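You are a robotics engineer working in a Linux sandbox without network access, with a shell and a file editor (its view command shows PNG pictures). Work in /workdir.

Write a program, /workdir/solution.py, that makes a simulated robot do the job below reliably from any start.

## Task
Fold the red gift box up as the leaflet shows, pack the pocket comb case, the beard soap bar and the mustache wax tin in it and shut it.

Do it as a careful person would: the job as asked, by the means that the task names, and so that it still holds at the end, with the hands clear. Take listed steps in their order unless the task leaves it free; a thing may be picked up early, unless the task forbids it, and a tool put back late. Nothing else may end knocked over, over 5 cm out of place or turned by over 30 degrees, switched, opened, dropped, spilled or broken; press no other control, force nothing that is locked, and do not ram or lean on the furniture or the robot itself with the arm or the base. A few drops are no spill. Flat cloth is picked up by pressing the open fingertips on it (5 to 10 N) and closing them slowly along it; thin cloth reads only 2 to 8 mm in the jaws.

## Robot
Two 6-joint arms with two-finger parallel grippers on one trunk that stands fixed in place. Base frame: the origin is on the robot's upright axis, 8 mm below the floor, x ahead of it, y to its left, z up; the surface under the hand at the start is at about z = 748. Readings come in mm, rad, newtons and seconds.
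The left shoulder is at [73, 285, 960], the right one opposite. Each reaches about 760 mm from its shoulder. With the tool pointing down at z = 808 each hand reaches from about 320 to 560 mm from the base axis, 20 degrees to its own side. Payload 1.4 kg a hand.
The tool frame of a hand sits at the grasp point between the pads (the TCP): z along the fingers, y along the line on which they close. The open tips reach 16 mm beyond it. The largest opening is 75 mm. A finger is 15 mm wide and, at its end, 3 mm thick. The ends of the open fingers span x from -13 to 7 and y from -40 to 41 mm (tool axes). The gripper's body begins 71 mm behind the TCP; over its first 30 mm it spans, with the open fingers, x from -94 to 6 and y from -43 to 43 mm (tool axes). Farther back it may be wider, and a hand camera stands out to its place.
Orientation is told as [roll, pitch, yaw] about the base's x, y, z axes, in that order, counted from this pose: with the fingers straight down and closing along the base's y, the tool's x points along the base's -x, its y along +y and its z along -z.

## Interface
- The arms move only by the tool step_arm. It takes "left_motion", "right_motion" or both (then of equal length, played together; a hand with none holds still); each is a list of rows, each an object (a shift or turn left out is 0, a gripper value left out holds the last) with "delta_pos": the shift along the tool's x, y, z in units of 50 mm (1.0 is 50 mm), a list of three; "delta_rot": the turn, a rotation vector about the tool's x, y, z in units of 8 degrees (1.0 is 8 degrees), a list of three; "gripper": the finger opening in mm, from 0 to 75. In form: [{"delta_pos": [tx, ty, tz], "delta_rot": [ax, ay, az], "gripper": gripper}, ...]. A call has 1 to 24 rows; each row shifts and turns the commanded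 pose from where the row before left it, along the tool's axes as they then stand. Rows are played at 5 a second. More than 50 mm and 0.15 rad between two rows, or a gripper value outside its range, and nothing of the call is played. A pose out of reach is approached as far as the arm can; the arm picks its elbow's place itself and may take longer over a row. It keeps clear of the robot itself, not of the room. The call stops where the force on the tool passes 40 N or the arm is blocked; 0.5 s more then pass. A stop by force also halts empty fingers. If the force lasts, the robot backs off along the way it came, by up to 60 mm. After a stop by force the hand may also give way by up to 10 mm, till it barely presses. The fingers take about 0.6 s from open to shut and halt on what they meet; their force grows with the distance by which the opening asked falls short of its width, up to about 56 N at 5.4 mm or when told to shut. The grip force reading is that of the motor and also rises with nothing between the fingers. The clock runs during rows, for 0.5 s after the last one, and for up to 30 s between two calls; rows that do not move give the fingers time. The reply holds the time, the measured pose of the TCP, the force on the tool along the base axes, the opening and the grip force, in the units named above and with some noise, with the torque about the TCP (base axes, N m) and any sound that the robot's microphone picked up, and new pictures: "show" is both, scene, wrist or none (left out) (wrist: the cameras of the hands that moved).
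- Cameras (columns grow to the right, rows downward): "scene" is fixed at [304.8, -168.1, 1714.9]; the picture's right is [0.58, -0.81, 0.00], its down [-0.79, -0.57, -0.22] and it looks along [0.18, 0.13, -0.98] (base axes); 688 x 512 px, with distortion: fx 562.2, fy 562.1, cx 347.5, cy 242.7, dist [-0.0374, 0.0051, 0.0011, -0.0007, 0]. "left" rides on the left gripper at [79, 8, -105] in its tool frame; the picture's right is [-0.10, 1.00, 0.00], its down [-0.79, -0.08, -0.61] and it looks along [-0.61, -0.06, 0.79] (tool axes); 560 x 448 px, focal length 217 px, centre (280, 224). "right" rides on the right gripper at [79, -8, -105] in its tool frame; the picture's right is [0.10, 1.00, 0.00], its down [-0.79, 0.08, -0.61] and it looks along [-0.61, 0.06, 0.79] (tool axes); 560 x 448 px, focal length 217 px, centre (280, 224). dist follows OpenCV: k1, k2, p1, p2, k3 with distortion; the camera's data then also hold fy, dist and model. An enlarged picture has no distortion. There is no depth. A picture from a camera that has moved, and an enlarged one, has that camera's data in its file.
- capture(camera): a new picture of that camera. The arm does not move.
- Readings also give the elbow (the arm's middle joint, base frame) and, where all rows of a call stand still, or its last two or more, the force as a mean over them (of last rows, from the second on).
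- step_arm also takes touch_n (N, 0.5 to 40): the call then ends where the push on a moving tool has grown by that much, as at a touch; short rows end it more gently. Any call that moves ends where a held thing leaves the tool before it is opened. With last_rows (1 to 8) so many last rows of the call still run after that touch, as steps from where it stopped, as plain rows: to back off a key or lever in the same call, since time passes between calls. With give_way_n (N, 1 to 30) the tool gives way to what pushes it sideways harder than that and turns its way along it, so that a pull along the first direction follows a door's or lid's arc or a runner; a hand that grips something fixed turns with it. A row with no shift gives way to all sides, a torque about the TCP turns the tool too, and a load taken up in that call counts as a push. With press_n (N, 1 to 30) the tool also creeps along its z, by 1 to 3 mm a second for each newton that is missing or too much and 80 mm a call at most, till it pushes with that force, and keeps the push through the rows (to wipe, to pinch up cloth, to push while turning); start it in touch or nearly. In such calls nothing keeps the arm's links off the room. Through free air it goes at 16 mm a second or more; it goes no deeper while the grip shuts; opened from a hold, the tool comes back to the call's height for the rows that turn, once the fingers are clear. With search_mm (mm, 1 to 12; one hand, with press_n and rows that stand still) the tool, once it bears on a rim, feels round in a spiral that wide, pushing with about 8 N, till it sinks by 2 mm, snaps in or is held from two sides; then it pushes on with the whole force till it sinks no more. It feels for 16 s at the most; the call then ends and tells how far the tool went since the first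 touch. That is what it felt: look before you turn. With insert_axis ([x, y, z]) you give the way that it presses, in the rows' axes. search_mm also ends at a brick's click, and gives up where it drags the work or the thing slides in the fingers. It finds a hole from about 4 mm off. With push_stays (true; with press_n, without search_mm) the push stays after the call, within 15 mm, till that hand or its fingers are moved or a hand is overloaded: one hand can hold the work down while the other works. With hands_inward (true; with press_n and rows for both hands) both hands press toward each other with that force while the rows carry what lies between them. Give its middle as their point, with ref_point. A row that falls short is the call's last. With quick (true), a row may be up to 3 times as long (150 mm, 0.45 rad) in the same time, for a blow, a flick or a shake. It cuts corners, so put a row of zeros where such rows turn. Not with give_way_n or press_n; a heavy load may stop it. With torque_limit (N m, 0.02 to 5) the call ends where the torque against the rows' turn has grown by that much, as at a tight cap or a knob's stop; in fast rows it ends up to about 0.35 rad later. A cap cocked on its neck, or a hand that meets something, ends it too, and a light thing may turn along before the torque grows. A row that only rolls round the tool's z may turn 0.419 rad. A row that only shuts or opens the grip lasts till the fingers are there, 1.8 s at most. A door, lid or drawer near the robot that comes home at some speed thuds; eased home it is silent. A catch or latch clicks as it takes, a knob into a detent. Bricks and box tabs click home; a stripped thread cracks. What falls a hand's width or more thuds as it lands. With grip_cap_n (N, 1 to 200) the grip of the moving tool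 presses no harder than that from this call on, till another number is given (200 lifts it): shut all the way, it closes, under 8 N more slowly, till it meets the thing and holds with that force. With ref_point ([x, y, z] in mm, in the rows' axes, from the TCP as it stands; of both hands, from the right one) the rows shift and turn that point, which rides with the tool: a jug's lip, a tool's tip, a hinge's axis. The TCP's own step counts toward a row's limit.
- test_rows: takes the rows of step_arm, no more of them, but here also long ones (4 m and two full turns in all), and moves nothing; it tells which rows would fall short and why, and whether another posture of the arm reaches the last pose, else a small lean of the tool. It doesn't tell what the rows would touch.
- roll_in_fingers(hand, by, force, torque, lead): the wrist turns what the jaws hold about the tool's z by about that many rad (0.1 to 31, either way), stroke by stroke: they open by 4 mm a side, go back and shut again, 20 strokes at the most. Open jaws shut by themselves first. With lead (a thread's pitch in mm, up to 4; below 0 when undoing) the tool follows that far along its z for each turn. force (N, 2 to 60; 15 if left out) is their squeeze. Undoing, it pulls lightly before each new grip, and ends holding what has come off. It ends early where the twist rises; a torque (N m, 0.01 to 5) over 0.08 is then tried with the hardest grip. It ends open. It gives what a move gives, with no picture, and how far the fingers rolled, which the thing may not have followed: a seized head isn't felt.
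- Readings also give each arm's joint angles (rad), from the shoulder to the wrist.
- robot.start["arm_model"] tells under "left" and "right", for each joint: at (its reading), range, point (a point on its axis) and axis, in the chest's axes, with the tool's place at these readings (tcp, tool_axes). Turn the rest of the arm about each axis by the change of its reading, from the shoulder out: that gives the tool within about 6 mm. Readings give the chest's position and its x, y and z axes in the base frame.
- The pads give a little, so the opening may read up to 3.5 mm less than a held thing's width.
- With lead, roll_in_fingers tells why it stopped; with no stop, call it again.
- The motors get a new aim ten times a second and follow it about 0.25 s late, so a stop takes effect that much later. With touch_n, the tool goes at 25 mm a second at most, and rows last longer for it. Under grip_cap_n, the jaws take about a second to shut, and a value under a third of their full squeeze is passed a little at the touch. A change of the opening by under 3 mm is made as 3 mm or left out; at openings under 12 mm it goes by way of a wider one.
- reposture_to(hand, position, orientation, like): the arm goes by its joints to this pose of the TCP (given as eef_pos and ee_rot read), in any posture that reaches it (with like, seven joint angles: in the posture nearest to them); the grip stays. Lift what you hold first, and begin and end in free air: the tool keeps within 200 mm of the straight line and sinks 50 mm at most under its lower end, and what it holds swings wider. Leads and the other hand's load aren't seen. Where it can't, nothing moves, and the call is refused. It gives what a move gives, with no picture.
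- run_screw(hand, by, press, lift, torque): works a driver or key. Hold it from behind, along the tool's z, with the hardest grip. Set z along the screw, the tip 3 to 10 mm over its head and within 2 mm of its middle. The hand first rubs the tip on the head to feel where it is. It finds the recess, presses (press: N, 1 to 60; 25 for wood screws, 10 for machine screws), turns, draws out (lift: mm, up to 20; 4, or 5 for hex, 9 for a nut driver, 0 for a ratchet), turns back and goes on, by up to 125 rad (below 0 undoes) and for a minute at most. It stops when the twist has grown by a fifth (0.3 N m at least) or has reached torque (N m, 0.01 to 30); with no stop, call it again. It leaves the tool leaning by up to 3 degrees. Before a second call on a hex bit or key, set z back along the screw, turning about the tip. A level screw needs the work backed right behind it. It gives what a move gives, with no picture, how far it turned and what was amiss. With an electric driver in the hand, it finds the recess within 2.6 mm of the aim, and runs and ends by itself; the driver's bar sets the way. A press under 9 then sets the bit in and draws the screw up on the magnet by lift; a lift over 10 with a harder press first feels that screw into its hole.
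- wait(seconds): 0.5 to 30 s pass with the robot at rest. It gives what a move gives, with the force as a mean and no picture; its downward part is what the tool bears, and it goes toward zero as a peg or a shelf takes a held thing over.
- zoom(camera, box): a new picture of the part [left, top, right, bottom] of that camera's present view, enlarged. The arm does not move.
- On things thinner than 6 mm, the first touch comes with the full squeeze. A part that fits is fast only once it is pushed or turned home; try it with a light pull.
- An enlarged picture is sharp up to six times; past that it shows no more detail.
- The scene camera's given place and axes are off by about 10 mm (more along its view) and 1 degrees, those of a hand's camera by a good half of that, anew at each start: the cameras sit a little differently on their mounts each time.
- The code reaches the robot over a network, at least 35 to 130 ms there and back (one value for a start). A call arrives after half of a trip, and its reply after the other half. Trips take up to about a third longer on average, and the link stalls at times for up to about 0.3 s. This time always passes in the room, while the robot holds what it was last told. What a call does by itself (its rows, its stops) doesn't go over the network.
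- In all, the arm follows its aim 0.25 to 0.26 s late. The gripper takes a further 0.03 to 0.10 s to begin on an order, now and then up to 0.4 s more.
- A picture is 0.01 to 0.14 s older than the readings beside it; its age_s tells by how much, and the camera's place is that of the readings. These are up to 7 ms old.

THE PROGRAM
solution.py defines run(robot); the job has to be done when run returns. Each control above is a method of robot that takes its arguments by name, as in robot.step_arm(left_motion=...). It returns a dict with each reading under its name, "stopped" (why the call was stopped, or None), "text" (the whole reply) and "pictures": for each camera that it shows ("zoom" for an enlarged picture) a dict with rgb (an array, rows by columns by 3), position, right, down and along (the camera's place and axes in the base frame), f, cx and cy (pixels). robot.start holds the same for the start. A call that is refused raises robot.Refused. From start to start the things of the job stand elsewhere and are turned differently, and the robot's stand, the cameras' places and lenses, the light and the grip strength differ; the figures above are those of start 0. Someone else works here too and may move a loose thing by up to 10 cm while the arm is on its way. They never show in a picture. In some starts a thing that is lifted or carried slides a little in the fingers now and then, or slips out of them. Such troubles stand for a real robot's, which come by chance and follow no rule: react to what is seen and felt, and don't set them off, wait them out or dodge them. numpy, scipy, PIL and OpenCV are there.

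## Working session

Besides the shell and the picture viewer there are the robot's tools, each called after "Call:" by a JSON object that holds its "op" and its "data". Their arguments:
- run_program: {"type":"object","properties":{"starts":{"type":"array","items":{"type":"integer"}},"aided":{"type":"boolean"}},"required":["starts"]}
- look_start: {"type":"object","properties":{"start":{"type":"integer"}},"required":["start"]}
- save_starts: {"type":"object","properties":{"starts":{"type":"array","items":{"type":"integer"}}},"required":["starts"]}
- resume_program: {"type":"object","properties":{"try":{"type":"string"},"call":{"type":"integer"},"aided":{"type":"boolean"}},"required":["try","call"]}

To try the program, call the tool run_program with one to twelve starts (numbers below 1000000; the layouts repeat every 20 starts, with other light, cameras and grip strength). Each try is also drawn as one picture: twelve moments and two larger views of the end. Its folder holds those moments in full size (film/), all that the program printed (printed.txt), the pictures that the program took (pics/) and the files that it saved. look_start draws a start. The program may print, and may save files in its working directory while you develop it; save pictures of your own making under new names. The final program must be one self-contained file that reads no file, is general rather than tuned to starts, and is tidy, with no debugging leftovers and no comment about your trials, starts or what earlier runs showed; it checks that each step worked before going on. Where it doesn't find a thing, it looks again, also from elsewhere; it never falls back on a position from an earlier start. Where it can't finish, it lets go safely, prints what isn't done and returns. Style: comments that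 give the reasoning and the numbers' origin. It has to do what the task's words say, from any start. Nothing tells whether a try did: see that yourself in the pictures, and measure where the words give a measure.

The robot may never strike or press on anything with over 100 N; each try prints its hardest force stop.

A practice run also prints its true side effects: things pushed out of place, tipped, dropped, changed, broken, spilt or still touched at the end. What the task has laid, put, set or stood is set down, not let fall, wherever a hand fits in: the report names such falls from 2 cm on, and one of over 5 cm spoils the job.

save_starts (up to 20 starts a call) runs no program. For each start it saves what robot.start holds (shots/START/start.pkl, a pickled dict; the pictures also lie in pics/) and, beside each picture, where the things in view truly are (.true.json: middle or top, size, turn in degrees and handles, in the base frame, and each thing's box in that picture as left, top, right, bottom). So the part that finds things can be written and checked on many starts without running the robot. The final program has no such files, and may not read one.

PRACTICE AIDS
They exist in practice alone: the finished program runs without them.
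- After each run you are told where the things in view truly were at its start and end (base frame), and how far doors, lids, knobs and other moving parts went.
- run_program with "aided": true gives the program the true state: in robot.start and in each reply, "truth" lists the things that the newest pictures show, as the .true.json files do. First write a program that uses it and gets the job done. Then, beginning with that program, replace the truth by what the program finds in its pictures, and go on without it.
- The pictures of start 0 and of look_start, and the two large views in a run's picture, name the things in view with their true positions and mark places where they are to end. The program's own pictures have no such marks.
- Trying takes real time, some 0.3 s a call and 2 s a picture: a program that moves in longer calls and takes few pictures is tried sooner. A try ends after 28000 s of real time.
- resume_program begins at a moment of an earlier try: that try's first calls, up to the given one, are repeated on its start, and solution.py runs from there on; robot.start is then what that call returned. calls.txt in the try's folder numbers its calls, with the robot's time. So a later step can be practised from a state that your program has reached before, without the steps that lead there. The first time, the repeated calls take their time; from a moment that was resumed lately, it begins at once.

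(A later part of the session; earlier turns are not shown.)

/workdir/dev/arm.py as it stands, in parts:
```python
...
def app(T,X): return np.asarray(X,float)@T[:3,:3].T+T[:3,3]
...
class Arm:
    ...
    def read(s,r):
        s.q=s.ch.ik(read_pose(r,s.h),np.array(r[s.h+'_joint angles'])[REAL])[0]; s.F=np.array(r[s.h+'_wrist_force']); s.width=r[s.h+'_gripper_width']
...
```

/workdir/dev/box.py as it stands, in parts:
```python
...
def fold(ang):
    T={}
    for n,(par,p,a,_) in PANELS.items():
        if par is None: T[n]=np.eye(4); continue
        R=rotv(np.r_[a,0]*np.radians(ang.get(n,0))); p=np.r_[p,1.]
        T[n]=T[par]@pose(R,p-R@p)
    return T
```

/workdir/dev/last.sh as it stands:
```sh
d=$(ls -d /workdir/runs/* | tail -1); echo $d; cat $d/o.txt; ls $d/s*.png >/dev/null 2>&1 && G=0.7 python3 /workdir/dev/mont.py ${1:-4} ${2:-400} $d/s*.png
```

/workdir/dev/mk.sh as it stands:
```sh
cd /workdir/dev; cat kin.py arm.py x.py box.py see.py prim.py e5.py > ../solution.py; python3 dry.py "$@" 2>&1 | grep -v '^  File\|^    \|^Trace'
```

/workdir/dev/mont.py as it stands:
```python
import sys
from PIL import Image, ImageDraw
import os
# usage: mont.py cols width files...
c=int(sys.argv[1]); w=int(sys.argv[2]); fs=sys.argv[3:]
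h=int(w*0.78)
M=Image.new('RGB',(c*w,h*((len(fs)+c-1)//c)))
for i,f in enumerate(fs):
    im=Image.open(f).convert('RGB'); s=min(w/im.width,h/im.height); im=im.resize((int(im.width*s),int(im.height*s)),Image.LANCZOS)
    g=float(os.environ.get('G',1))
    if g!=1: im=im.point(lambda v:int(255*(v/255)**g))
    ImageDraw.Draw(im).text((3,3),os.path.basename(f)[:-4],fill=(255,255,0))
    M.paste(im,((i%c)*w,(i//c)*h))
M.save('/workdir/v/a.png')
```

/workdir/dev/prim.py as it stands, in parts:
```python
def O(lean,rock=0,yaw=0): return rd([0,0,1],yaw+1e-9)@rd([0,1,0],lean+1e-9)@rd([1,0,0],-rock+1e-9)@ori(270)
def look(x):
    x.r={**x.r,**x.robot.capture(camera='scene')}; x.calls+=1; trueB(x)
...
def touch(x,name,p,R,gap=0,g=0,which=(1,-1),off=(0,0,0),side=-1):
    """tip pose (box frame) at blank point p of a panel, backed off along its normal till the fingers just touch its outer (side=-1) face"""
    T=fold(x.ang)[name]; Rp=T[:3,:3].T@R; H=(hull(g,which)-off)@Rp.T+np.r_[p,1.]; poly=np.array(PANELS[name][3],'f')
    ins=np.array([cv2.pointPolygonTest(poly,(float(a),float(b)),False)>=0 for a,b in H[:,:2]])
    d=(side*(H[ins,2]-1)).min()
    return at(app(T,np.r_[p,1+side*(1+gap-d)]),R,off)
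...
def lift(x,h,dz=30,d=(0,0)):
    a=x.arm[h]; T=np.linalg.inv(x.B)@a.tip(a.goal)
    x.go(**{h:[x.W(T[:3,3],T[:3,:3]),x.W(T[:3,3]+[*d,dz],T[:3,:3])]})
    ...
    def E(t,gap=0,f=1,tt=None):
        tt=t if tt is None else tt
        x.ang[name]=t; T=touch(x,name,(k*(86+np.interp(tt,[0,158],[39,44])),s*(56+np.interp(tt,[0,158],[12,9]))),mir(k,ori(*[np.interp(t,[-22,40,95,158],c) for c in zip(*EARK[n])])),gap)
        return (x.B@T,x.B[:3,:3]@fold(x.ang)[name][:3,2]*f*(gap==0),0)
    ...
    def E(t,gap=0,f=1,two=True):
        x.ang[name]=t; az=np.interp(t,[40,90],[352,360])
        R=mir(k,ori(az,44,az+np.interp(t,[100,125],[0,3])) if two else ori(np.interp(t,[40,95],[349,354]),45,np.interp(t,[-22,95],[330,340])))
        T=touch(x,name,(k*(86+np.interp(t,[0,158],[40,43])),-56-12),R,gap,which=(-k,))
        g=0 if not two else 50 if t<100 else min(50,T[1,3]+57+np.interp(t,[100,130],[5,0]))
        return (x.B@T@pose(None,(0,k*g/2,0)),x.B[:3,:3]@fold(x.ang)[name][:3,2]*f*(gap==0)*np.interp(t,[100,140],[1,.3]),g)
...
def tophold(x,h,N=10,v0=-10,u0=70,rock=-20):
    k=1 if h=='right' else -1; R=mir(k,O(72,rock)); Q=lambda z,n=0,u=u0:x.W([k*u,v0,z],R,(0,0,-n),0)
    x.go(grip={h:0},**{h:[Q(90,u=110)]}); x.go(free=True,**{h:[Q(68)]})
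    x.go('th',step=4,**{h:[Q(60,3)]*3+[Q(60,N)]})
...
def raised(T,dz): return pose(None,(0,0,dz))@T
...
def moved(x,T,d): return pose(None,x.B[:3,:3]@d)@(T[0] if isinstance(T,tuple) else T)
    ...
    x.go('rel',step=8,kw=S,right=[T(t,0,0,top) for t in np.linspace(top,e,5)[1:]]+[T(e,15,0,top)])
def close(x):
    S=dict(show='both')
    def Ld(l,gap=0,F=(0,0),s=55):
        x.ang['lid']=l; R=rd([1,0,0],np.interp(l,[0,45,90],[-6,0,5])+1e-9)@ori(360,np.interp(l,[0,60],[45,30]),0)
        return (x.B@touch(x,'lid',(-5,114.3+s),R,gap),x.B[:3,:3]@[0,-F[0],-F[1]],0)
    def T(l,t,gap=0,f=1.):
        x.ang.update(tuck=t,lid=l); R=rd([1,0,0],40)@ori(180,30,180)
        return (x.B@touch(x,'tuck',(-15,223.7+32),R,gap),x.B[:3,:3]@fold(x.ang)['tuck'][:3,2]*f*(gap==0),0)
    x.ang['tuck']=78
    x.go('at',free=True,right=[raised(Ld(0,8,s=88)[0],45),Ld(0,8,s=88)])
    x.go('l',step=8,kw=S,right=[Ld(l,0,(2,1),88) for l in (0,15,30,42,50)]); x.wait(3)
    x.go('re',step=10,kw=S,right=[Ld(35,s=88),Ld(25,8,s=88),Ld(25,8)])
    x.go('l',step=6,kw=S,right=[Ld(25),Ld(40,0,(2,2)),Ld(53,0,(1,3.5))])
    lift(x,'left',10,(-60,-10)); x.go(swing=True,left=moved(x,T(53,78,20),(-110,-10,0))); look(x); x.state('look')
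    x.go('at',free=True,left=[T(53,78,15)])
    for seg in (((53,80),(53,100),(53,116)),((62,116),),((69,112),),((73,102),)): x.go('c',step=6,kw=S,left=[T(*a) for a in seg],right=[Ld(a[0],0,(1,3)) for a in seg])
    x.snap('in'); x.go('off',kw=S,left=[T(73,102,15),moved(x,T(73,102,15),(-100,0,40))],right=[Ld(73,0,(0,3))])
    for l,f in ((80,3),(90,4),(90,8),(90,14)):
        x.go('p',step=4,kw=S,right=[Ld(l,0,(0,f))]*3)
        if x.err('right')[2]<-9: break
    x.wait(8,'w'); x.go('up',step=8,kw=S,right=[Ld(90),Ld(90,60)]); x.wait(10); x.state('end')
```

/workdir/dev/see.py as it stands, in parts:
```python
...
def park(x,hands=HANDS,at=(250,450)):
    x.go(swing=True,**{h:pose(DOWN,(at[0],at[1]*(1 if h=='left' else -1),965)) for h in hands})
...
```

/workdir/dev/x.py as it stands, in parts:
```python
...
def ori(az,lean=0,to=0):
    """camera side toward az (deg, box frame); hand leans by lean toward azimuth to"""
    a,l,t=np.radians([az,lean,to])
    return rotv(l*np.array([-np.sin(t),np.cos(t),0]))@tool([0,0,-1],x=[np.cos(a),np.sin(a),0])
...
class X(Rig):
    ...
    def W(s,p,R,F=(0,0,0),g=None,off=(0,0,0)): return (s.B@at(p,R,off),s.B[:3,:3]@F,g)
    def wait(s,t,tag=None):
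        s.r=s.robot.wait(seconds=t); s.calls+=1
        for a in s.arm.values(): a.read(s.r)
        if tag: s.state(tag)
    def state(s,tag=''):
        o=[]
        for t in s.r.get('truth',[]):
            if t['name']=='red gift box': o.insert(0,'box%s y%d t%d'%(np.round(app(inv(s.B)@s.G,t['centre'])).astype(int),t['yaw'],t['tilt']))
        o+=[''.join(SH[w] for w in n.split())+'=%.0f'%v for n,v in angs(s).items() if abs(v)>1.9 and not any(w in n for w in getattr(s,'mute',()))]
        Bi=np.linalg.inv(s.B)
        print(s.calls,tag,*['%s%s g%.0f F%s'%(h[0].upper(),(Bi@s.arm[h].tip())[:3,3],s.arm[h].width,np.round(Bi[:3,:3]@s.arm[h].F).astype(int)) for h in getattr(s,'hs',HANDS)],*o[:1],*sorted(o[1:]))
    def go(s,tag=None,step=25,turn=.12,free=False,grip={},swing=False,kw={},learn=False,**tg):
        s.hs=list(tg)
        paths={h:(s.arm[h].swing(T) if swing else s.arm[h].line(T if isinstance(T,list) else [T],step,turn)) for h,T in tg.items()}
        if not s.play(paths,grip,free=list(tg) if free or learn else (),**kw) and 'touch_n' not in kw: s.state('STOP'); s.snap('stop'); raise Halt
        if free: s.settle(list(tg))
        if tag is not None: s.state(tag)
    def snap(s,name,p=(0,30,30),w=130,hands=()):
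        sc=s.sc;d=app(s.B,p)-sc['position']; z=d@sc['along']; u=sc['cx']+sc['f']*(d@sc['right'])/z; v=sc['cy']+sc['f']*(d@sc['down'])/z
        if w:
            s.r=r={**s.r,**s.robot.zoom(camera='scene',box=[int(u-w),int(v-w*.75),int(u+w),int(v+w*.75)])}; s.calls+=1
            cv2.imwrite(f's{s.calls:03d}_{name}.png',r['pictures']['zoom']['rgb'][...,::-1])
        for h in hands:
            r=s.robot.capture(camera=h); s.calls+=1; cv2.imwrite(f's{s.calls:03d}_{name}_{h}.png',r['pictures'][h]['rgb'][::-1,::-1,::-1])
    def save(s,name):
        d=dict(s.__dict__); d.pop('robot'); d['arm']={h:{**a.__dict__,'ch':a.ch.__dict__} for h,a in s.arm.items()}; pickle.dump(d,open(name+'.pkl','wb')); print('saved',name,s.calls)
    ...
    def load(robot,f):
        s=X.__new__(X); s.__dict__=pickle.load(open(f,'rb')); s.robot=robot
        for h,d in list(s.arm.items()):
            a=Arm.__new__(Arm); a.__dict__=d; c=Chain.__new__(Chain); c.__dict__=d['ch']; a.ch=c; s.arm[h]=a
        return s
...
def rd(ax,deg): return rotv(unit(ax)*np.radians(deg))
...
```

```bash
cd /workdir/dev; python3 - <<'E'
s=open('prim.py').read()
i=s.index('def close(x):')
s=s[:i]+'''def Ld(x,l,gap=0,F=(0,0),s=88):
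    x.ang['lid']=l; R=rd([1,0,0],np.interp(l,[0,45,90],[-6,0,5])+1e-9)@ori(360,np.interp(l,[0,60],[45,30]),0)
    return (x.B@touch(x,'lid',(-5,114.3+s),R,gap),x.B[:3,:3]@[0,-F[0],-F[1]],0)
def preset(x):
    S=dict(show='both'); x.ang['tuck']=78
    x.go('at',free=True,right=[raised(Ld(x,0,8)[0],45),Ld(x,0,8)])
    x.go('l',step=8,kw=S,right=[Ld(x,l,0,(2,1)) for l in (0,15,30,42)]+[Ld(x,54,0,(1,1))]); x.wait(3)
    lift(x,'left',10,(-60,-10))
    x.go('l',step=8,kw=S,right=[Ld(x,l,0,(0,1)) for l in (65,75,83)]); x.wait(8,'held')
    x.go('rel',step=8,kw=S,right=[Ld(x,l) for l in (70,60,50)]+[Ld(x,50,25)])
def steer(x,l0=49):
    S=dict(show='both')
    def T(l,t,gap=0,f=2.):
        x.ang.update(tuck=t,lid=l); R=rd([1,0,0],40)@ori(180,30,180)
        return (x.B@touch(x,'tuck',(-5,223.7+28),R,gap),x.B[:3,:3]@fold(x.ang)['tuck'][:3,2]*f*(gap==0),0)
    K=lambda v,z,f=0:x.W((8,v,z),O(20,-5),(0,-f,0),60,(7,0,0))
    x.go(swing=True,grip=dict(right=60),right=K(80,130)[0]); x.go(swing=True,left=moved(x,T(l0,78,20),(-110,-10,0)))
    look(x); x.state('look')
    x.go('at',free=True,right=[K(70,32),K(64,32)],left=[T(l0,78,15)])
    x.go('stop',step=3,right=[K(60,32)])
    for seg in (((l0,80),(l0,98),(52,114)),((61,114),),((68,112),),((75,102),)): x.go('c',step=6,kw=S,left=[T(*a) for a in seg],right=[K(60,32,f) for f in (0,0,0,1,1,2)[-6 if len(seg)>1 else -1:]])
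    x.snap('in'); x.go('off',step=4,kw=S,left=[T(75,95,15)],right=[K(60,32,1),K(60,32)])
    x.go('away',kw=S,left=[moved(x,T(75,95,15),(-100,0,40))],right=[K(70,32),K(75,120)])
def press(x):
    S=dict(show='both')
    x.go(swing=True,grip=dict(right=0),right=Ld(x,70,25)[0])
    for l,f in ((75,1),(80,2),(85,3),(90,3),(90,8),(90,14)):
        x.go('p',step=4,kw=S,right=[Ld(x,l,0,(0,f))]*3)
    x.wait(8,'w'); x.go('up',step=8,kw=S,right=[Ld(x,90),Ld(x,90,60)]); x.wait(10); x.state('end')
'''
open('prim.py','w').write(s)
E
cat > e5.py <<'E'
def run(robot):
    x=X.load(robot,'/workdir/runs/089_start2/b.pkl')
    lift(x,'left',15); look(x); tophold(x,'left',14,-46,73,-18); preset(x); x.save('a'); steer(x); x.save('b'); press(x); park(x); x.snap('a'); x.state()
E
A=1 sh mk.sh
```

```text
th rows 8 joint (25, 'l4') gap (156.3, 4, 0) body 38 low 44 tip 99 l0:front=0 l0:left front ear=2 l0:left outer=1 l0:left top=0 l0:left inner=0
at rows 7 joint (42, 'r4') gap (153.3, 4, 0) body 38 low 44 tip 142 l0:front=0 l0:left front ear=2 l0:left outer=1 l0:left top=0 l0:left inner=0
l rows 14 joint (48, 'r5') gap (87.7, 4, 0) body 38 low 44 tip 99 l0:front=0 l0:left front ear=2 l0:left outer=1 l0:left top=0 l0:left inner=0 l4:left wing=1 r0:lid=3
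   HIT (2.3, '0:left outer', 'l', 5, 8) ['run:693', 'preset:669', 'lift:452']
l rows 7 joint (62, 'r3') gap (120.4, 4, 0) body 31 low 54 tip 99 r0:lid=5
rel rows 11 joint (56, 'r4') gap (126.5, 4, 0) body 31 low 54 tip 91
look rows 26 joint (18, 'l3') gap (143.6, 2, 11) body 31 low 48 tip 48
   HIT (-4.7, '11:tuck', 'r', 4, 5) ['run:693', 'steer:680']
at rows 5 joint (20, 'l3') gap (45.3, 0, 11) body 93 low 68 tip 21 r5:back=5 r11:lid=0 r11:tuck=0 r5:right wing=9
   HIT (-4.4, '11:tuck', 'r', 1, 2) ['run:693', 'steer:681']
stop rows 2 joint (58, 'r4') gap (43.7, 0, 11) body 94 low 68 tip 21 r5:back=2 r11:lid=0 r11:tuck=0 r5:right wing=7
c rows 7 joint (35, 'l3') gap (37.1, 0, 11) body 88 low 68 tip 21 l0:tuck=5 r5:back=2 r11:lid=1 r11:tuck=1 r5:right wing=7
c rows 3 joint (34, 'l3') gap (40.7, 1, 11) body 74 low 68 tip 21 l0:tuck=5 r5:back=2 r5:lid=2 r5:right wing=8
c rows 3 joint (32, 'l3') gap (44.5, 1, 11) body 63 low 68 tip 21 l0:tuck=4 r5:back=2 r5:lid=2 r5:right wing=8
c rows 3 joint (31, 'l3') gap (51.2, 1, 11) body 52 low 68 tip 21 l4:front=3 l0:tuck=5 r5:back=2 r5:lid=2 r5:right wing=8
off rows 5 joint (29, 'l3') gap (59.7, 1, 11) body 39 low 68 tip 21 r5:back=2 r5:lid=2 r5:right wing=8
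away rows 5 joint (15, 'l3') gap (111.7, 2, 11) body 56 low 109 tip 65
p rows 11 joint (64, 'r4') gap (49.4, 2, 8) body 68 low 125 tip 94 r0:lid=5
p rows 4 joint (63, 'r3') gap (46.4, 2, 8) body 68 low 125 tip 99 r0:lid=5
p rows 4 joint (62, 'r3') gap (44.9, 2, 8) body 68 low 118 tip 99 r0:lid=5
p rows 4 joint (60, 'r3') gap (44.9, 2, 8) body 68 low 110 tip 99 r0:lid=5
p rows 4 joint (60, 'r3') gap (44.9, 2, 8) body 68 low 110 tip 99 r0:lid=5
p rows 4 joint (60, 'r3') gap (44.9, 2, 8) body 68 low 110 tip 99 r0:lid=5
up rows 13 joint (60, 'r3') gap (43.1, 2, 8) body 68 low 110 tip 68
end rows 13 joint (60, 'r3') gap (43.1, 2, 8) body 68 low 110 tip 68
 rows 19 joint (11, 'l4') gap (142.9, 8, 8) body 106 low 134 tip 100
```

```bash
cd /workdir/dev; python3 - <<'E'
s=open('prim.py').read()
s=s.replace("K=lambda v,z,f=0:x.W((8,v,z),O(20,-5),(0,-f,0),60,(7,0,0))","K=lambda v,z,f=0:x.W((-5,v+11,z-12),ori(360,22,0),(0,-f,0),0)")
s=s.replace("x.go(swing=True,grip=dict(right=60),right=K(80,130)[0]); x.go(swing=True,left","x.go(right=K(60,150)[0]); x.go(swing=True,left")
s=s.replace("right=[K(70,32),K(64,32)],left=[T(l0,78,15)])","right=[K(70,90),K(68,32),K(64,32)],left=[T(l0,78,15)])")
open('prim.py','w').write(s)
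E
A=1 sh mk.sh | sed -n 6,20p
```

```text
rel rows 11 joint (56, 'r4') gap (126.5, 4, 0) body 31 low 54 tip 91
look rows 26 joint (18, 'l3') gap (101.6, 8, 8) body 31 low 48 tip 48
   HIT (1.7, '1:back', 'r', 6, 7) ['run:693', 'steer:680']
at rows 7 joint (20, 'l3') gap (88.2, 0, 8) body 93 low 70 tip 17 r1:back=6 r1:lid=5
   HIT (-2.0, '1:back', 'r', 1, 2) ['run:693', 'steer:681']
stop rows 2 joint (55, 'r4') gap (84.4, 0, 8) body 94 low 70 tip 17 r1:back=4 r1:lid=3
c rows 7 joint (35, 'l3') gap (67.8, 0, 8) body 88 low 70 tip 17 l0:tuck=5 r1:back=4 r1:lid=3
c rows 3 joint (34, 'l3') gap (77.4, 0, 8) body 74 low 70 tip 17 l0:tuck=5 r1:back=4 r1:lid=3
c rows 3 joint (32, 'l3') gap (85.2, 0, 8) body 63 low 70 tip 17 l0:tuck=4 r1:back=4 r1:lid=3
c rows 3 joint (31, 'l3') gap (95.3, 0, 8) body 52 low 70 tip 17 l4:front=3 l0:tuck=5 r1:back=4 r1:lid=3
off rows 5 joint (29, 'l3') gap (104.2, 0, 8) body 39 low 70 tip 17 r1:back=4 r1:lid=3
away rows 5 joint (15, 'l3') gap (140.2, 8, 8) body 56 low 109 tip 61
p rows 11 joint (64, 'r4') gap (49.4, 2, 8) body 68 low 125 tip 94 r0:lid=5
p rows 4 joint (63, 'r3') gap (46.4, 2, 8) body 68 low 125 tip 99 r0:lid=5
p rows 4 joint (62, 'r3') gap (44.9, 2, 8) body 68 low 118 tip 99 r0:lid=5
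```

Call:
{"op": "resume_program", "data": {"try": "089_start2", "call": 542, "aided": true}}

```text
start 2: the program ran to its end; ended at 1062 s after 46 calls; force stops 0; side effects: none; picture: runs/093_start2/film.png
truly, at the start (base frame, mm): red gift box middle [294.0, -11.0, 740.0], turned -96.0 degrees; pocket comb case middle [451.0, -274.0, 747.0], turned 103.0 degrees; red gift box inside top [298.0, -12.0, 741.0], turned -96.0 degrees; beard soap bar middle [376.0, -442.0, 749.0], turned -41.0 degrees; mustache wax tin middle [416.0, 338.0, 748.0], turned 178.0 degrees; red gift box front wall middle [210.0, -2.0, 740.0], turned to 0.0 degrees (shut 90.0, open 0.0); red gift box left outer wall middle [306.0, 106.0, 740.0], turned to -0.0 degrees (shut 90.0, open 0.0); red gift box left front ear middle [223.0, 107.0, 740.0], turned to -0.0 degrees (shut 90.0, open 0.0); red gift box left wall top middle [310.0, 137.0, 740.0], turned to 0.0 degrees (shut 90.0, open 0.0); red gift box right wall top middle [279.0, -159.0, 740.0], turned to 0.0 degrees (shut 90.0, open 0.0); red gift box right inner wall middle [276.0, -190.0, 740.0], turned to 0.0 degrees (shut 90.0, open 0.0); red gift box back wall middle [379.0, -20.0, 740.0], turned to -0.0 degrees (shut 90.0, open 0.0); red gift box right outer wall middle [282.0, -128.0, 740.0], turned to -0.0 degrees (shut 90.0, open 0.0); red gift box left back ear middle [389.0, 90.0, 740.0], turned to 0.0 degrees (shut 90.0, open 0.0); red gift box left inner wall middle [313.0, 167.0, 740.0], turned to 0.0 degrees (shut 90.0, open 0.0); red gift box right back ear middle [366.0, -130.0, 740.0], turned to 0.0 degrees (shut 90.0, open 0.0)
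truly, at the end (base frame, mm): red gift box middle [390.0, 2.0, 740.0], turned -93.0 degrees; pocket comb case middle [358.0, -13.0, 749.0], turned -97.0 degrees; red gift box inside top [394.0, 1.0, 741.0], turned -93.0 degrees; beard soap bar middle [410.0, -36.0, 751.0], turned 88.0 degrees; mustache wax tin middle [406.0, 42.0, 750.0], turned 178.0 degrees; red gift box left lid wing middle [389.0, 83.0, 811.0], turned to 87.9 degrees (shut 90.0, open 0.0); red gift box right lid wing middle [381.0, -78.0, 811.0], turned to 90.3 degrees (shut 90.0, open 0.0); red gift box left wall top middle [394.0, 88.0, 798.0], turned to 96.3 degrees (shut 90.0, open 0.0); red gift box right wall top middle [385.0, -85.0, 798.0], turned to 91.2 degrees (shut 90.0, open 0.0); red gift box left outer wall middle [394.0, 90.0, 770.0], turned to 89.6 degrees (shut 90.0, open 0.0); red gift box right outer wall middle [385.0, -87.0, 770.0], turned to 89.6 degrees (shut 90.0, open 0.0); red gift box left inner wall middle [393.0, 85.0, 769.0], turned to 84.0 degrees (shut 90.0, open 0.0); red gift box right inner wall middle [386.0, -82.0, 770.0], turned to 88.1 degrees (shut 90.0, open 0.0)
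truly, parts that move: red gift box front wall turns from 90 (shut) to 0 (open) degrees: 0 at the start, 0 to 91.4 on the way, 90.8 at the end; red gift box left outer wall turns from 90 (shut) to 0 (open) degrees: -0 at the start, -0 to 89.6 on the way, 89.6 at the end; red gift box left front ear turns from 90 (shut) to 0 (open) degrees: -0 at the start, -0 to 89.5 on the way, 89.5 at the end; red gift box left wall top turns from 90 (shut) to 0 (open) degrees: 0 at the start, 0 to 96.4 on the way, 96.3 at the end; red gift box right wall top turns from 90 (shut) to 0 (open) degrees: 0 at the start, 0 to 91.2 on the way, 91.2 at the end; red gift box right inner wall turns from 90 (shut) to 0 (open) degrees: 0 at the start, 0 to 88.1 on the way, 88.1 at the end; red gift box back wall turns from 90 (shut) to 0 (open) degrees: -0 at the start, -0 to 91.4 on the way, 91.2 at the end; red gift box right outer wall turns from 90 (shut) to 0 (open) degrees: -0 at the start, -0 to 89.6 on the way, 89.6 at the end
```

```bash
cd /workdir; sh dev/last.sh 2 600
```

```text
/workdir/runs/093_start2
551 th L[-74.1 -47.9  58.7] g0 F[-2  0 15] box[0 0 1] y-92 t0 Llg=88 Rlg=90 tk=77
553 at R[ -4.8  74.9 147.6] g0 F[-1  1  0] box[0 0 1] y-92 t0 Llg=88 Rlg=90 tk=77
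554 l R[ -3.4 -13.2 115.5] g0 F[-2  3 -1] box[0 0 5] y-92 t3 Llg=88 Rlg=90 l=50 tk=77
557 l R[ -3.8 -31.   75.8] g0 F[-1  1  2] box[0 0 1] y-92 t0 Llg=88 Rlg=90 l=81 tk=76
558 held R[ -3.8 -31.   75.8] g0 F[0 0 1] box[0 0 1] y-92 t0 Llg=88 Rlg=90 l=81 tk=76
559 rel R[ -6.5   5.9 137.6] g0 F[ 1 -1  0] box[0 0 1] y-92 t0 Llg=88 Rlg=90 l=50 tk=76
saved a 559
563 look L[-114.8  -71.5  133.6] g0 F[0 1 0] box[0 0 1] y-92 t0 Llg=88 Rlg=90 l=50 tk=76
568 at R[-1.4 75.3 18.6] g0 F[1 0 0] L[ -5.1 -60.7 130.3] g0 F[1 1 0] box[0 0 1] y-92 t0 Llg=88 Rlg=90 l=50 tk=76
569 stop R[-4.  72.  18.3] g0 F[-1  2  0] box[0 0 1] y-92 t0 Llg=88 Rlg=90 l=50 tk=76
570 c L[ -6.9 -40.7 100.2] g0 F[-1 -1  1] R[-5.  69.1 18.8] g0 F[-1  3  0] box[0 0 1] y-93 t0 Llg=88 Rlg=90 l=44 tk=116
571 c L[ -7.1 -40.2  87.4] g0 F[-1  0  2] R[-5.  69.2 18.8] g0 F[-1  3  1] box[0 0 1] y-93 t0 Llg=88 Rlg=90 l=43 tk=120
572 c L[ -5.8 -43.3  77.3] g0 F[0 0 1] R[-5.4 67.9 18.7] g0 F[-1  3  0] box[-1 -1  1] y-93 t0 Llg=88 Rlg=90 l=42 tk=105
573 c L[ -5.3 -49.   64.4] g0 F[0 0 2] R[-5.4 67.9 18.7] g0 F[-1  3 -1] box[-1 -1  1] y-93 t0 Llg=88 l=42 tk=82
575 off L[ -3.2 -72.8  65. ] g0 F[ 1  0 -1] R[-4.2 68.6 18.8] g0 F[0 0 0] box[-1 -1  1] y-93 t0 Llg=88 l=42 tk=77
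576 away L[-100.5  -74.   107.3] g0 F[ 1  1 -1] R[ -7.4  84.  107.1] g0 F[ 1  0 -1] box[-1 -1  1] y-93 t0 Llg=88 Rlg=90 l=42 tk=77
saved b 576
578 p R[ -4.1 -28.7  85.5] g0 F[0 1 1] box[-1 -1  1] y-93 t0 Llg=88 Rlg=90 l=74 tk=76
579 p R[ -3.1 -31.4  76.2] g0 F[ 0 -1  0] box[-1 -2  1] y-93 t0 Llg=88 Rlg=90 l=80 tk=76
580 p R[ -2.7 -33.1  68. ] g0 F[1 0 3] box[-1 -2  1] y-93 t0 Llg=88 Rlg=90 l=86 tk=68
581 p R[ -2.8 -33.3  65.3] g0 F[1 0 5] box[-1 -1  1] y-93 t0 Llg=88 Rlg=90 l=87 tk=61
582 p R[ -2.5 -34.1  63.8] g0 F[0 1 9] box[-1 -1  1] y-93 t0 Llg=88 Rlg=90 l=87 tk=56
583 p R[ -1.4 -36.   62. ] g0 F[ 0  1 16] box[-1 -1  1] y-93 t0 Llg=88 Rlg=90 l=88 tk=50
584 w R[ -1.3 -36.   61.8] g0 F[ 1  1 15] box[-1 -1  1] y-93 t0 Llg=88 Rlg=90 l=88 tk=45
585 up R[ -4.9 -33.8 124.2] g0 F[0 2 0] box[-1 -1  1] y-93 t0 Llg=88 Rlg=90 l=56 tk=62
586 end R[ -4.9 -33.9 124.2] g0 F[1 0 0] box[-1 -1  1] y-93 t0 Llg=88 Rlg=90 l=56 tk=62
588  L[-439.3 -158.1  224.5] g0 F[ 2 -2 -2] R[ 454.6 -119.   228.7] g0 F[ 1  1 -1] box[-1 -1  1] y-93 t0 Llg=88 Rlg=90
```

```bash
cd /workdir/dev; python3 - <<'E'
s=open('prim.py').read()
i=s.index('def steer(x'); j=s.index('def press(x')
s=s[:i]+'''def steer(x,l0=49):
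    S=dict(show='both')
    def T(l,t,gap=0,f=1.,r=32):
        x.ang.update(tuck=t,lid=l); F=fold(x.ang); a=app(F['tuck'],(-5,223.7+r,-gap)); b=app(F['lid'],(-5,223.7-30,-gap)); e=b-a
        return x.W((a+b)/2,rd([1,0,0],np.degrees(np.arctan2(e[2],e[1])))@ori(180,20,180),(0,f*(gap==0),-.5*f*(gap==0)),np.linalg.norm(e))
    K=lambda v,z,f=0:x.W((-5,v+11,z-12),ori(360,26,0),(0,-f,0),0)
    x.go(right=K(70,150)[0]); x.go(swing=True,grip=dict(left=70),left=moved(x,T(l0,77,14),(-130,-10,45)))
    look(x); x.state('look')
    x.go('at',free=True,right=[K(70,90),K(68,32),K(64,32)],left=[moved(x,T(l0,77,14),(-40,0,40)),T(l0,77,14)])
    x.go('stop',step=3,right=[K(60,32)])
    for seg in (((l0,77),(52,85)),((54,100),(55,112)),((62,113),),((68,112),),((73,106,0,1,29),)): x.go('c',step=3,turn=.05,kw=S,left=[T(*a) for a in seg],right=[K(60,32,1)])
    x.snap('in'); E=T(73,100,3,r=29); x.go('off',step=4,kw=S,left=[E,(E[0],E[1],60)],right=[K(60,32,1),K(60,32)])
    x.go('away',kw=S,left=[moved(x,E,(0,-15,40)),moved(x,E,(-110,-15,50))],right=[K(70,32),K(75,120)])
'''+s[j:]
open('prim.py','w').write(s)
E
cat > e5.py <<'E'
def run(robot):
    x=X.load(robot,'/workdir/runs/093_start2/a.pkl')
    steer(x); x.save('b'); press(x); park(x); x.snap('a'); x.state()
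E
A=1 sh mk.sh | sed -n 1,16p
```

```text
look rows 26 joint (25, 'l5') gap (28.2, 2, 8) body 49 low 54 tip 23
   WARN rows 7 joint (29, 'l4') gap (0.5, 2, 12) body 157 low 68 tip 17
   HIT (0.7, '1:back', 'r', 6, 7) ['run:693', 'steer:680']
at rows 7 joint (29, 'l4') gap (0.5, 2, 12) body 157 low 68 tip 17 r1:back=6 r1:lid=5
   WARN rows 2 joint (60, 'r4') gap (0.4, 12, 13) body 157 low 68 tip 17
   HIT (-2.1, '1:back', 'r', 1, 2) ['run:693', 'steer:681']
stop rows 2 joint (60, 'r4') gap (0.4, 12, 13) body 157 low 68 tip 17 r1:back=3 r1:lid=2
   WARN rows 7 joint (38, 'l4') gap (0.3, 12, 13) body 147 low 68 tip 17
c rows 7 joint (38, 'l4') gap (0.3, 12, 13) body 147 low 68 tip 17 l0:lid=2 l4:tuck=3 r1:back=3 r1:lid=2
   WARN rows 7 joint (54, 'l4') gap (11.4, 12, 13) body 128 low 68 tip 17
c rows 7 joint (54, 'l4') gap (11.4, 12, 13) body 128 low 68 tip 17 l0:lid=2 l4:tuck=4 r1:back=3 r1:lid=2
c rows 4 joint (51, 'l3') gap (40.5, 0, 8) body 106 low 68 tip 17 l0:lid=2 l4:tuck=4 r1:back=3 r1:lid=2
c rows 4 joint (46, 'l3') gap (46.6, 0, 8) body 90 low 68 tip 17 l0:lid=2 l4:tuck=4 r1:back=3 r1:lid=2
c rows 3 joint (46, 'l3') gap (52.4, 0, 8) body 87 low 68 tip 17 l4:front=7 l0:lid=2 l4:tuck=4 r1:back=3 r1:lid=2
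off rows 2 joint (48, 'l3') gap (42.8, 0, 8) body 79 low 68 tip 17 l4:front=7 r1:back=3 r1:lid=2
away rows 7 joint (32, 'l3') gap (72.5, 0, 8) body 89 low 112 tip 61
```

```bash
cd /workdir/dev; sed -i 's/@ori(180,20,180),(0,f\*(gap==0)/@ori(180,38,180),(0,f*(gap==0)/; s/x.W((-5,v+11,z-12),ori(360,26,0)/x.W((-12,v+10,z-12),ori(360,34,0)/' prim.py; A=1 sh mk.sh | sed -n 1,12p
```

```text
look rows 19 joint (24, 'l5') gap (71.3, 2, 8) body 52 low 57 tip 30
   WARN rows 7 joint (38, 'l4') gap (7.8, 1, 8) body 153 low 58 tip 16
   HIT (-1.8, '1:back', 'r', 6, 7) ['run:693', 'steer:680']
at rows 7 joint (38, 'l4') gap (7.8, 1, 8) body 153 low 58 tip 16 r1:back=4 r1:lid=3
   WARN rows 2 joint (61, 'r5') gap (4.4, 1, 8) body 153 low 58 tip 16
   HIT (-4.5, '1:back', 'r', 1, 2) ['run:693', 'steer:681']
stop rows 2 joint (61, 'r5') gap (4.4, 1, 8) body 153 low 58 tip 16 r1:back=1 r1:lid=1
   WARN rows 7 joint (56, 'l4') gap (8.3, 1, 8) body 144 low 58 tip 16
c rows 7 joint (56, 'l4') gap (8.3, 1, 8) body 144 low 58 tip 16 l0:lid=2 l4:tuck=3 r1:back=1 r1:lid=1
c rows 7 joint (46, 'l3') gap (24.7, 1, 8) body 131 low 58 tip 16 l0:lid=2 l4:tuck=3 r1:back=1 r1:lid=1
c rows 4 joint (38, 'l3') gap (40.5, 0, 8) body 108 low 58 tip 16 l0:lid=2 l4:tuck=3 r1:back=1 r1:lid=1
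c rows 4 joint (33, 'l3') gap (46.7, 0, 8) body 89 low 58 tip 16 l0:lid=2 l4:tuck=3 r1:back=1 r1:lid=1
```

```bash
cd /workdir/dev; sed -i 's/x.W((-12,v+10,z-12),ori(360,34,0)/x.W((-8,v+4,z-12),rd([1,0,0],-10)@ori(360,36,0)/' prim.py; A=1 sh mk.sh | sed -n 1,12p
```

```text
look rows 19 joint (24, 'l5') gap (81.5, 2, 8) body 52 low 57 tip 30
   HIT (-0.7, '1:back', 'r', 6, 7) ['run:693', 'steer:680']
at rows 7 joint (38, 'l4') gap (25.2, 1, 8) body 153 low 49 tip 15 r1:back=4 r1:lid=4
   HIT (-3.5, '1:back', 'r', 1, 2) ['run:693', 'steer:681']
stop rows 2 joint (53, 'r5') gap (21.7, 1, 8) body 153 low 49 tip 15 r1:back=2 r1:lid=2
c rows 7 joint (53, 'r5') gap (25.4, 1, 8) body 144 low 49 tip 15 l0:lid=2 l4:tuck=3 r1:back=2 r1:lid=2
c rows 7 joint (46, 'l3') gap (41.8, 1, 8) body 131 low 49 tip 15 l0:lid=2 l4:tuck=3 r1:back=2 r1:lid=2
c rows 4 joint (38, 'l3') gap (53.2, 0, 8) body 108 low 49 tip 15 l0:lid=2 l4:tuck=3 r1:back=2 r1:lid=2
c rows 4 joint (33, 'l3') gap (59.3, 0, 8) body 89 low 49 tip 15 l0:lid=2 l4:tuck=3 r1:back=2 r1:lid=2
c rows 3 joint (33, 'l3') gap (64.7, 0, 8) body 86 low 49 tip 15 l4:front=6 l0:lid=2 l4:tuck=3 r1:back=2 r1:lid=2
off rows 2 joint (35, 'l3') gap (55.5, 0, 8) body 79 low 49 tip 15 l4:front=6 r1:back=2 r1:lid=2
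away rows 7 joint (24, 'l3') gap (87.9, 0, 8) body 92 low 93 tip 59
```

```bash
cd /workdir/dev; sed -i 's/x.W((-8,v+4,z-12)/x.W((-8,v+7,z-12)/' prim.py; sh mk.sh
```

```text
   HIT (2.2, '1:back', 'r', 6, 7) ['run:693', 'steer:680']
   HIT (-1.6, '1:lid', 'r', 1, 2) ['run:693', 'steer:681']
```

Call:
{"op": "resume_program", "data": {"try": "093_start2", "call": 559, "aided": true}}

```text
start 2: the program ran to its end; ended at 1063 s after 29 calls; force stops 0; side effects: none; picture: runs/094_start2/film.png
truly, at the start (base frame, mm): red gift box middle [294.0, -11.0, 740.0], turned -96.0 degrees; pocket comb case middle [451.0, -274.0, 747.0], turned 103.0 degrees; red gift box inside top [298.0, -12.0, 741.0], turned -96.0 degrees; beard soap bar middle [376.0, -442.0, 749.0], turned -41.0 degrees; mustache wax tin middle [416.0, 338.0, 748.0], turned 178.0 degrees; red gift box front wall middle [210.0, -2.0, 740.0], turned to 0.0 degrees (shut 90.0, open 0.0); red gift box left outer wall middle [306.0, 106.0, 740.0], turned to -0.0 degrees (shut 90.0, open 0.0); red gift box left front ear middle [223.0, 107.0, 740.0], turned to -0.0 degrees (shut 90.0, open 0.0); red gift box left wall top middle [310.0, 137.0, 740.0], turned to 0.0 degrees (shut 90.0, open 0.0); red gift box right wall top middle [279.0, -159.0, 740.0], turned to 0.0 degrees (shut 90.0, open 0.0); red gift box right inner wall middle [276.0, -190.0, 740.0], turned to 0.0 degrees (shut 90.0, open 0.0); red gift box back wall middle [379.0, -20.0, 740.0], turned to -0.0 degrees (shut 90.0, open 0.0); red gift box right outer wall middle [282.0, -128.0, 740.0], turned to -0.0 degrees (shut 90.0, open 0.0); red gift box left back ear middle [389.0, 90.0, 740.0], turned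 to 0.0 degrees (shut 90.0, open 0.0); red gift box left inner wall middle [313.0, 167.0, 740.0], turned to 0.0 degrees (shut 90.0, open 0.0); red gift box right back ear middle [366.0, -130.0, 740.0], turned to 0.0 degrees (shut 90.0, open 0.0)
truly, at the end (base frame, mm): red gift box middle [389.0, 1.0, 740.0], turned -92.0 degrees; pocket comb case middle [357.0, -14.0, 749.0], turned -96.0 degrees; red gift box left wall top middle [392.0, 87.0, 798.0], turned to 96.3 degrees (shut 90.0, open 0.0); red gift box right wall top middle [386.0, -85.0, 798.0], turned to 91.2 degrees (shut 90.0, open 0.0); red gift box right front ear middle [354.0, -84.0, 768.0], turned to 89.5 degrees (shut 90.0, open 0.0); red gift box left outer wall middle [392.0, 90.0, 770.0], turned to 89.6 degrees (shut 90.0, open 0.0); red gift box right outer wall middle [386.0, -87.0, 770.0], turned to 89.5 degrees (shut 90.0, open 0.0); red gift box left lid wing middle [391.0, 82.0, 775.0], turned to 87.9 degrees (shut 90.0, open 0.0); red gift box left inner wall middle [392.0, 85.0, 769.0], turned to 84.0 degrees (shut 90.0, open 0.0); red gift box right lid wing middle [385.0, -79.0, 775.0], turned to 90.3 degrees (shut 90.0, open 0.0)
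truly, parts that move: red gift box front wall turns from 90 (shut) to 0 (open) degrees: 0 at the start, 0 to 89.7 on the way, 89.3 at the end; red gift box left outer wall turns from 90 (shut) to 0 (open) degrees: -0 at the start, -0 to 89.6 on the way, 89.6 at the end; red gift box left front ear turns from 90 (shut) to 0 (open) degrees: -0 at the start, -0 to 89.5 on the way, 89.5 at the end; red gift box left wall top turns from 90 (shut) to 0 (open) degrees: 0 at the start, 0 to 96.4 on the way, 96.3 at the end; red gift box right wall top turns from 90 (shut) to 0 (open) degrees: 0 at the start, 0 to 91.2 on the way, 91.2 at the end; red gift box right inner wall turns from 90 (shut) to 0 (open) degrees: 0 at the start, 0 to 88.1 on the way, 88.1 at the end; red gift box back wall turns from 90 (shut) to 0 (open) degrees: -0 at the start, -0 to 91.3 on the way, 91.1 at the end; red gift box right outer wall turns from 90 (shut) to 0 (open) degrees: -0 at the start, -0 to 89.5 on the way, 89.5 at the end
```

```bash
cd /workdir; sh dev/last.sh 2 600
```

```text
/workdir/runs/094_start2
562 look L[-135.1  -37.9  164.8] g70 F[ 0  0 -1] box[0 0 1] y-92 t0 Llg=88 Rlg=90 l=50 tk=76
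567 at R[-6.1 73.1 19.8] g0 F[-1  2  0] L[ -4.6 -29.7 122.1] g67 F[ 0 -1  0] box[0 0 1] y-92 t0 Llg=88 Rlg=90 l=50 tk=76
568 stop R[-6.5 66.5 17.7] g0 F[-2  4 -1] box[0 0 1] y-92 t0 Llg=88 Rlg=90 l=50 tk=76
569 c L[ -5.3 -27.6 105.2] g46 F[0 0 1] R[-6.9 64.2 17.6] g0 F[-1  3 -1] box[-1 -1  1] y-93 t0 Llg=88 Rlg=90 l=56 tk=94
570 c L[ -5.9 -30.6  94. ] g36 F[1 0 0] R[-7.  64.3 17.6] g0 F[0 2 1] box[-1 -1  1] y-93 t0 Llg=88 Rlg=90 l=63 tk=114
571 c L[ -5.2 -34.2  84.4] g36 F[ 0 -2  2] R[-7.  64.3 17.6] g0 F[-1  2  2] box[-1 -1  1] y-93 t0 Llg=88 Rlg=90 l=70 tk=114
572 c L[ -5.1 -36.4  75.2] g36 F[-1  0  1] R[-7.  64.3 17.6] g0 F[-1  3 -1] box[-1 -1  1] y-93 t0 Llg=88 Rlg=90 l=76 tk=114
573 c L[ -4.7 -39.1  70.4] g36 F[-1 -2  3] R[-7.  64.3 17.6] g0 F[0 3 0] box[-1 -1  1] y-93 t0 Llg=88 Rlg=90 l=77 tk=108
575 off L[ -2.7 -35.3  76.5] g60 F[0 0 0] R[-6.9 64.4 17.6] g0 F[ 0  0 -1] box[ 0 -2  1] y-92 t0 Llg=88 Rlg=90 l=74 tk=101
576 away L[-112.1  -51.4  126. ] g60 F[1 1 0] R[-10.2  78.9 107.7] g0 F[1 0 0] box[ 0 -2  1] y-92 t0 Llg=88 Rlg=90 l=74 tk=101
saved b 576
578 p R[ -1.7 -30.1  84.8] g0 F[0 0 2] box[ 0 -2  1] y-92 t0 Llg=88 Rlg=90 l=75 tk=101
579 p R[ -1.7 -32.4  74.9] g0 F[-1  1  1] box[ 0 -2  1] y-92 t0 Llg=88 Rlg=90 l=82 tk=97
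580 p R[ -0.4 -34.7  65.3] g0 F[-1  1  1] box[ 0 -2  1] y-92 t0 Llg=88 Rlg=90 l=88 tk=92
581 p R[ -0.4 -35.5  60.2] g0 F[2 0 4] box[ 0 -2  1] y-92 t0 Llg=88 Rlg=90 l=91 tk=89
582 p R[ -0.  -36.3  58.9] g0 F[ 1  1 12] box[ 0 -2  1] y-92 t0 Llg=88 Rlg=90 l=91 tk=89
583 p R[  1.  -38.   57.1] g0 F[ 0  0 16] box[ 0 -2  1] y-92 t0 Llg=88 Rlg=90 l=91 tk=89
584 w R[  1.  -38.   57.1] g0 F[ 0  0 16] box[ 0 -2  1] y-92 t0 Llg=88 Rlg=90 l=91 tk=89
585 up R[ -3.7 -32.7 122.8] g0 F[ 1 -1 -2] box[ 0 -2  1] y-92 t0 Llg=88 Rlg=90 l=91 tk=89
586 end R[ -3.9 -32.8 123.2] g0 F[-1  0 -1] box[ 0 -2  1] y-92 t0 Llg=88 Rlg=90 l=91 tk=89
588  L[-437.7 -160.3  224. ] g60 F[ 1 -1 -1] R[ 454.7 -119.3  228.8] g0 F[0 1 1] box[ 0 -2  1] y-92 t0 Llg=88 Rlg=90
```

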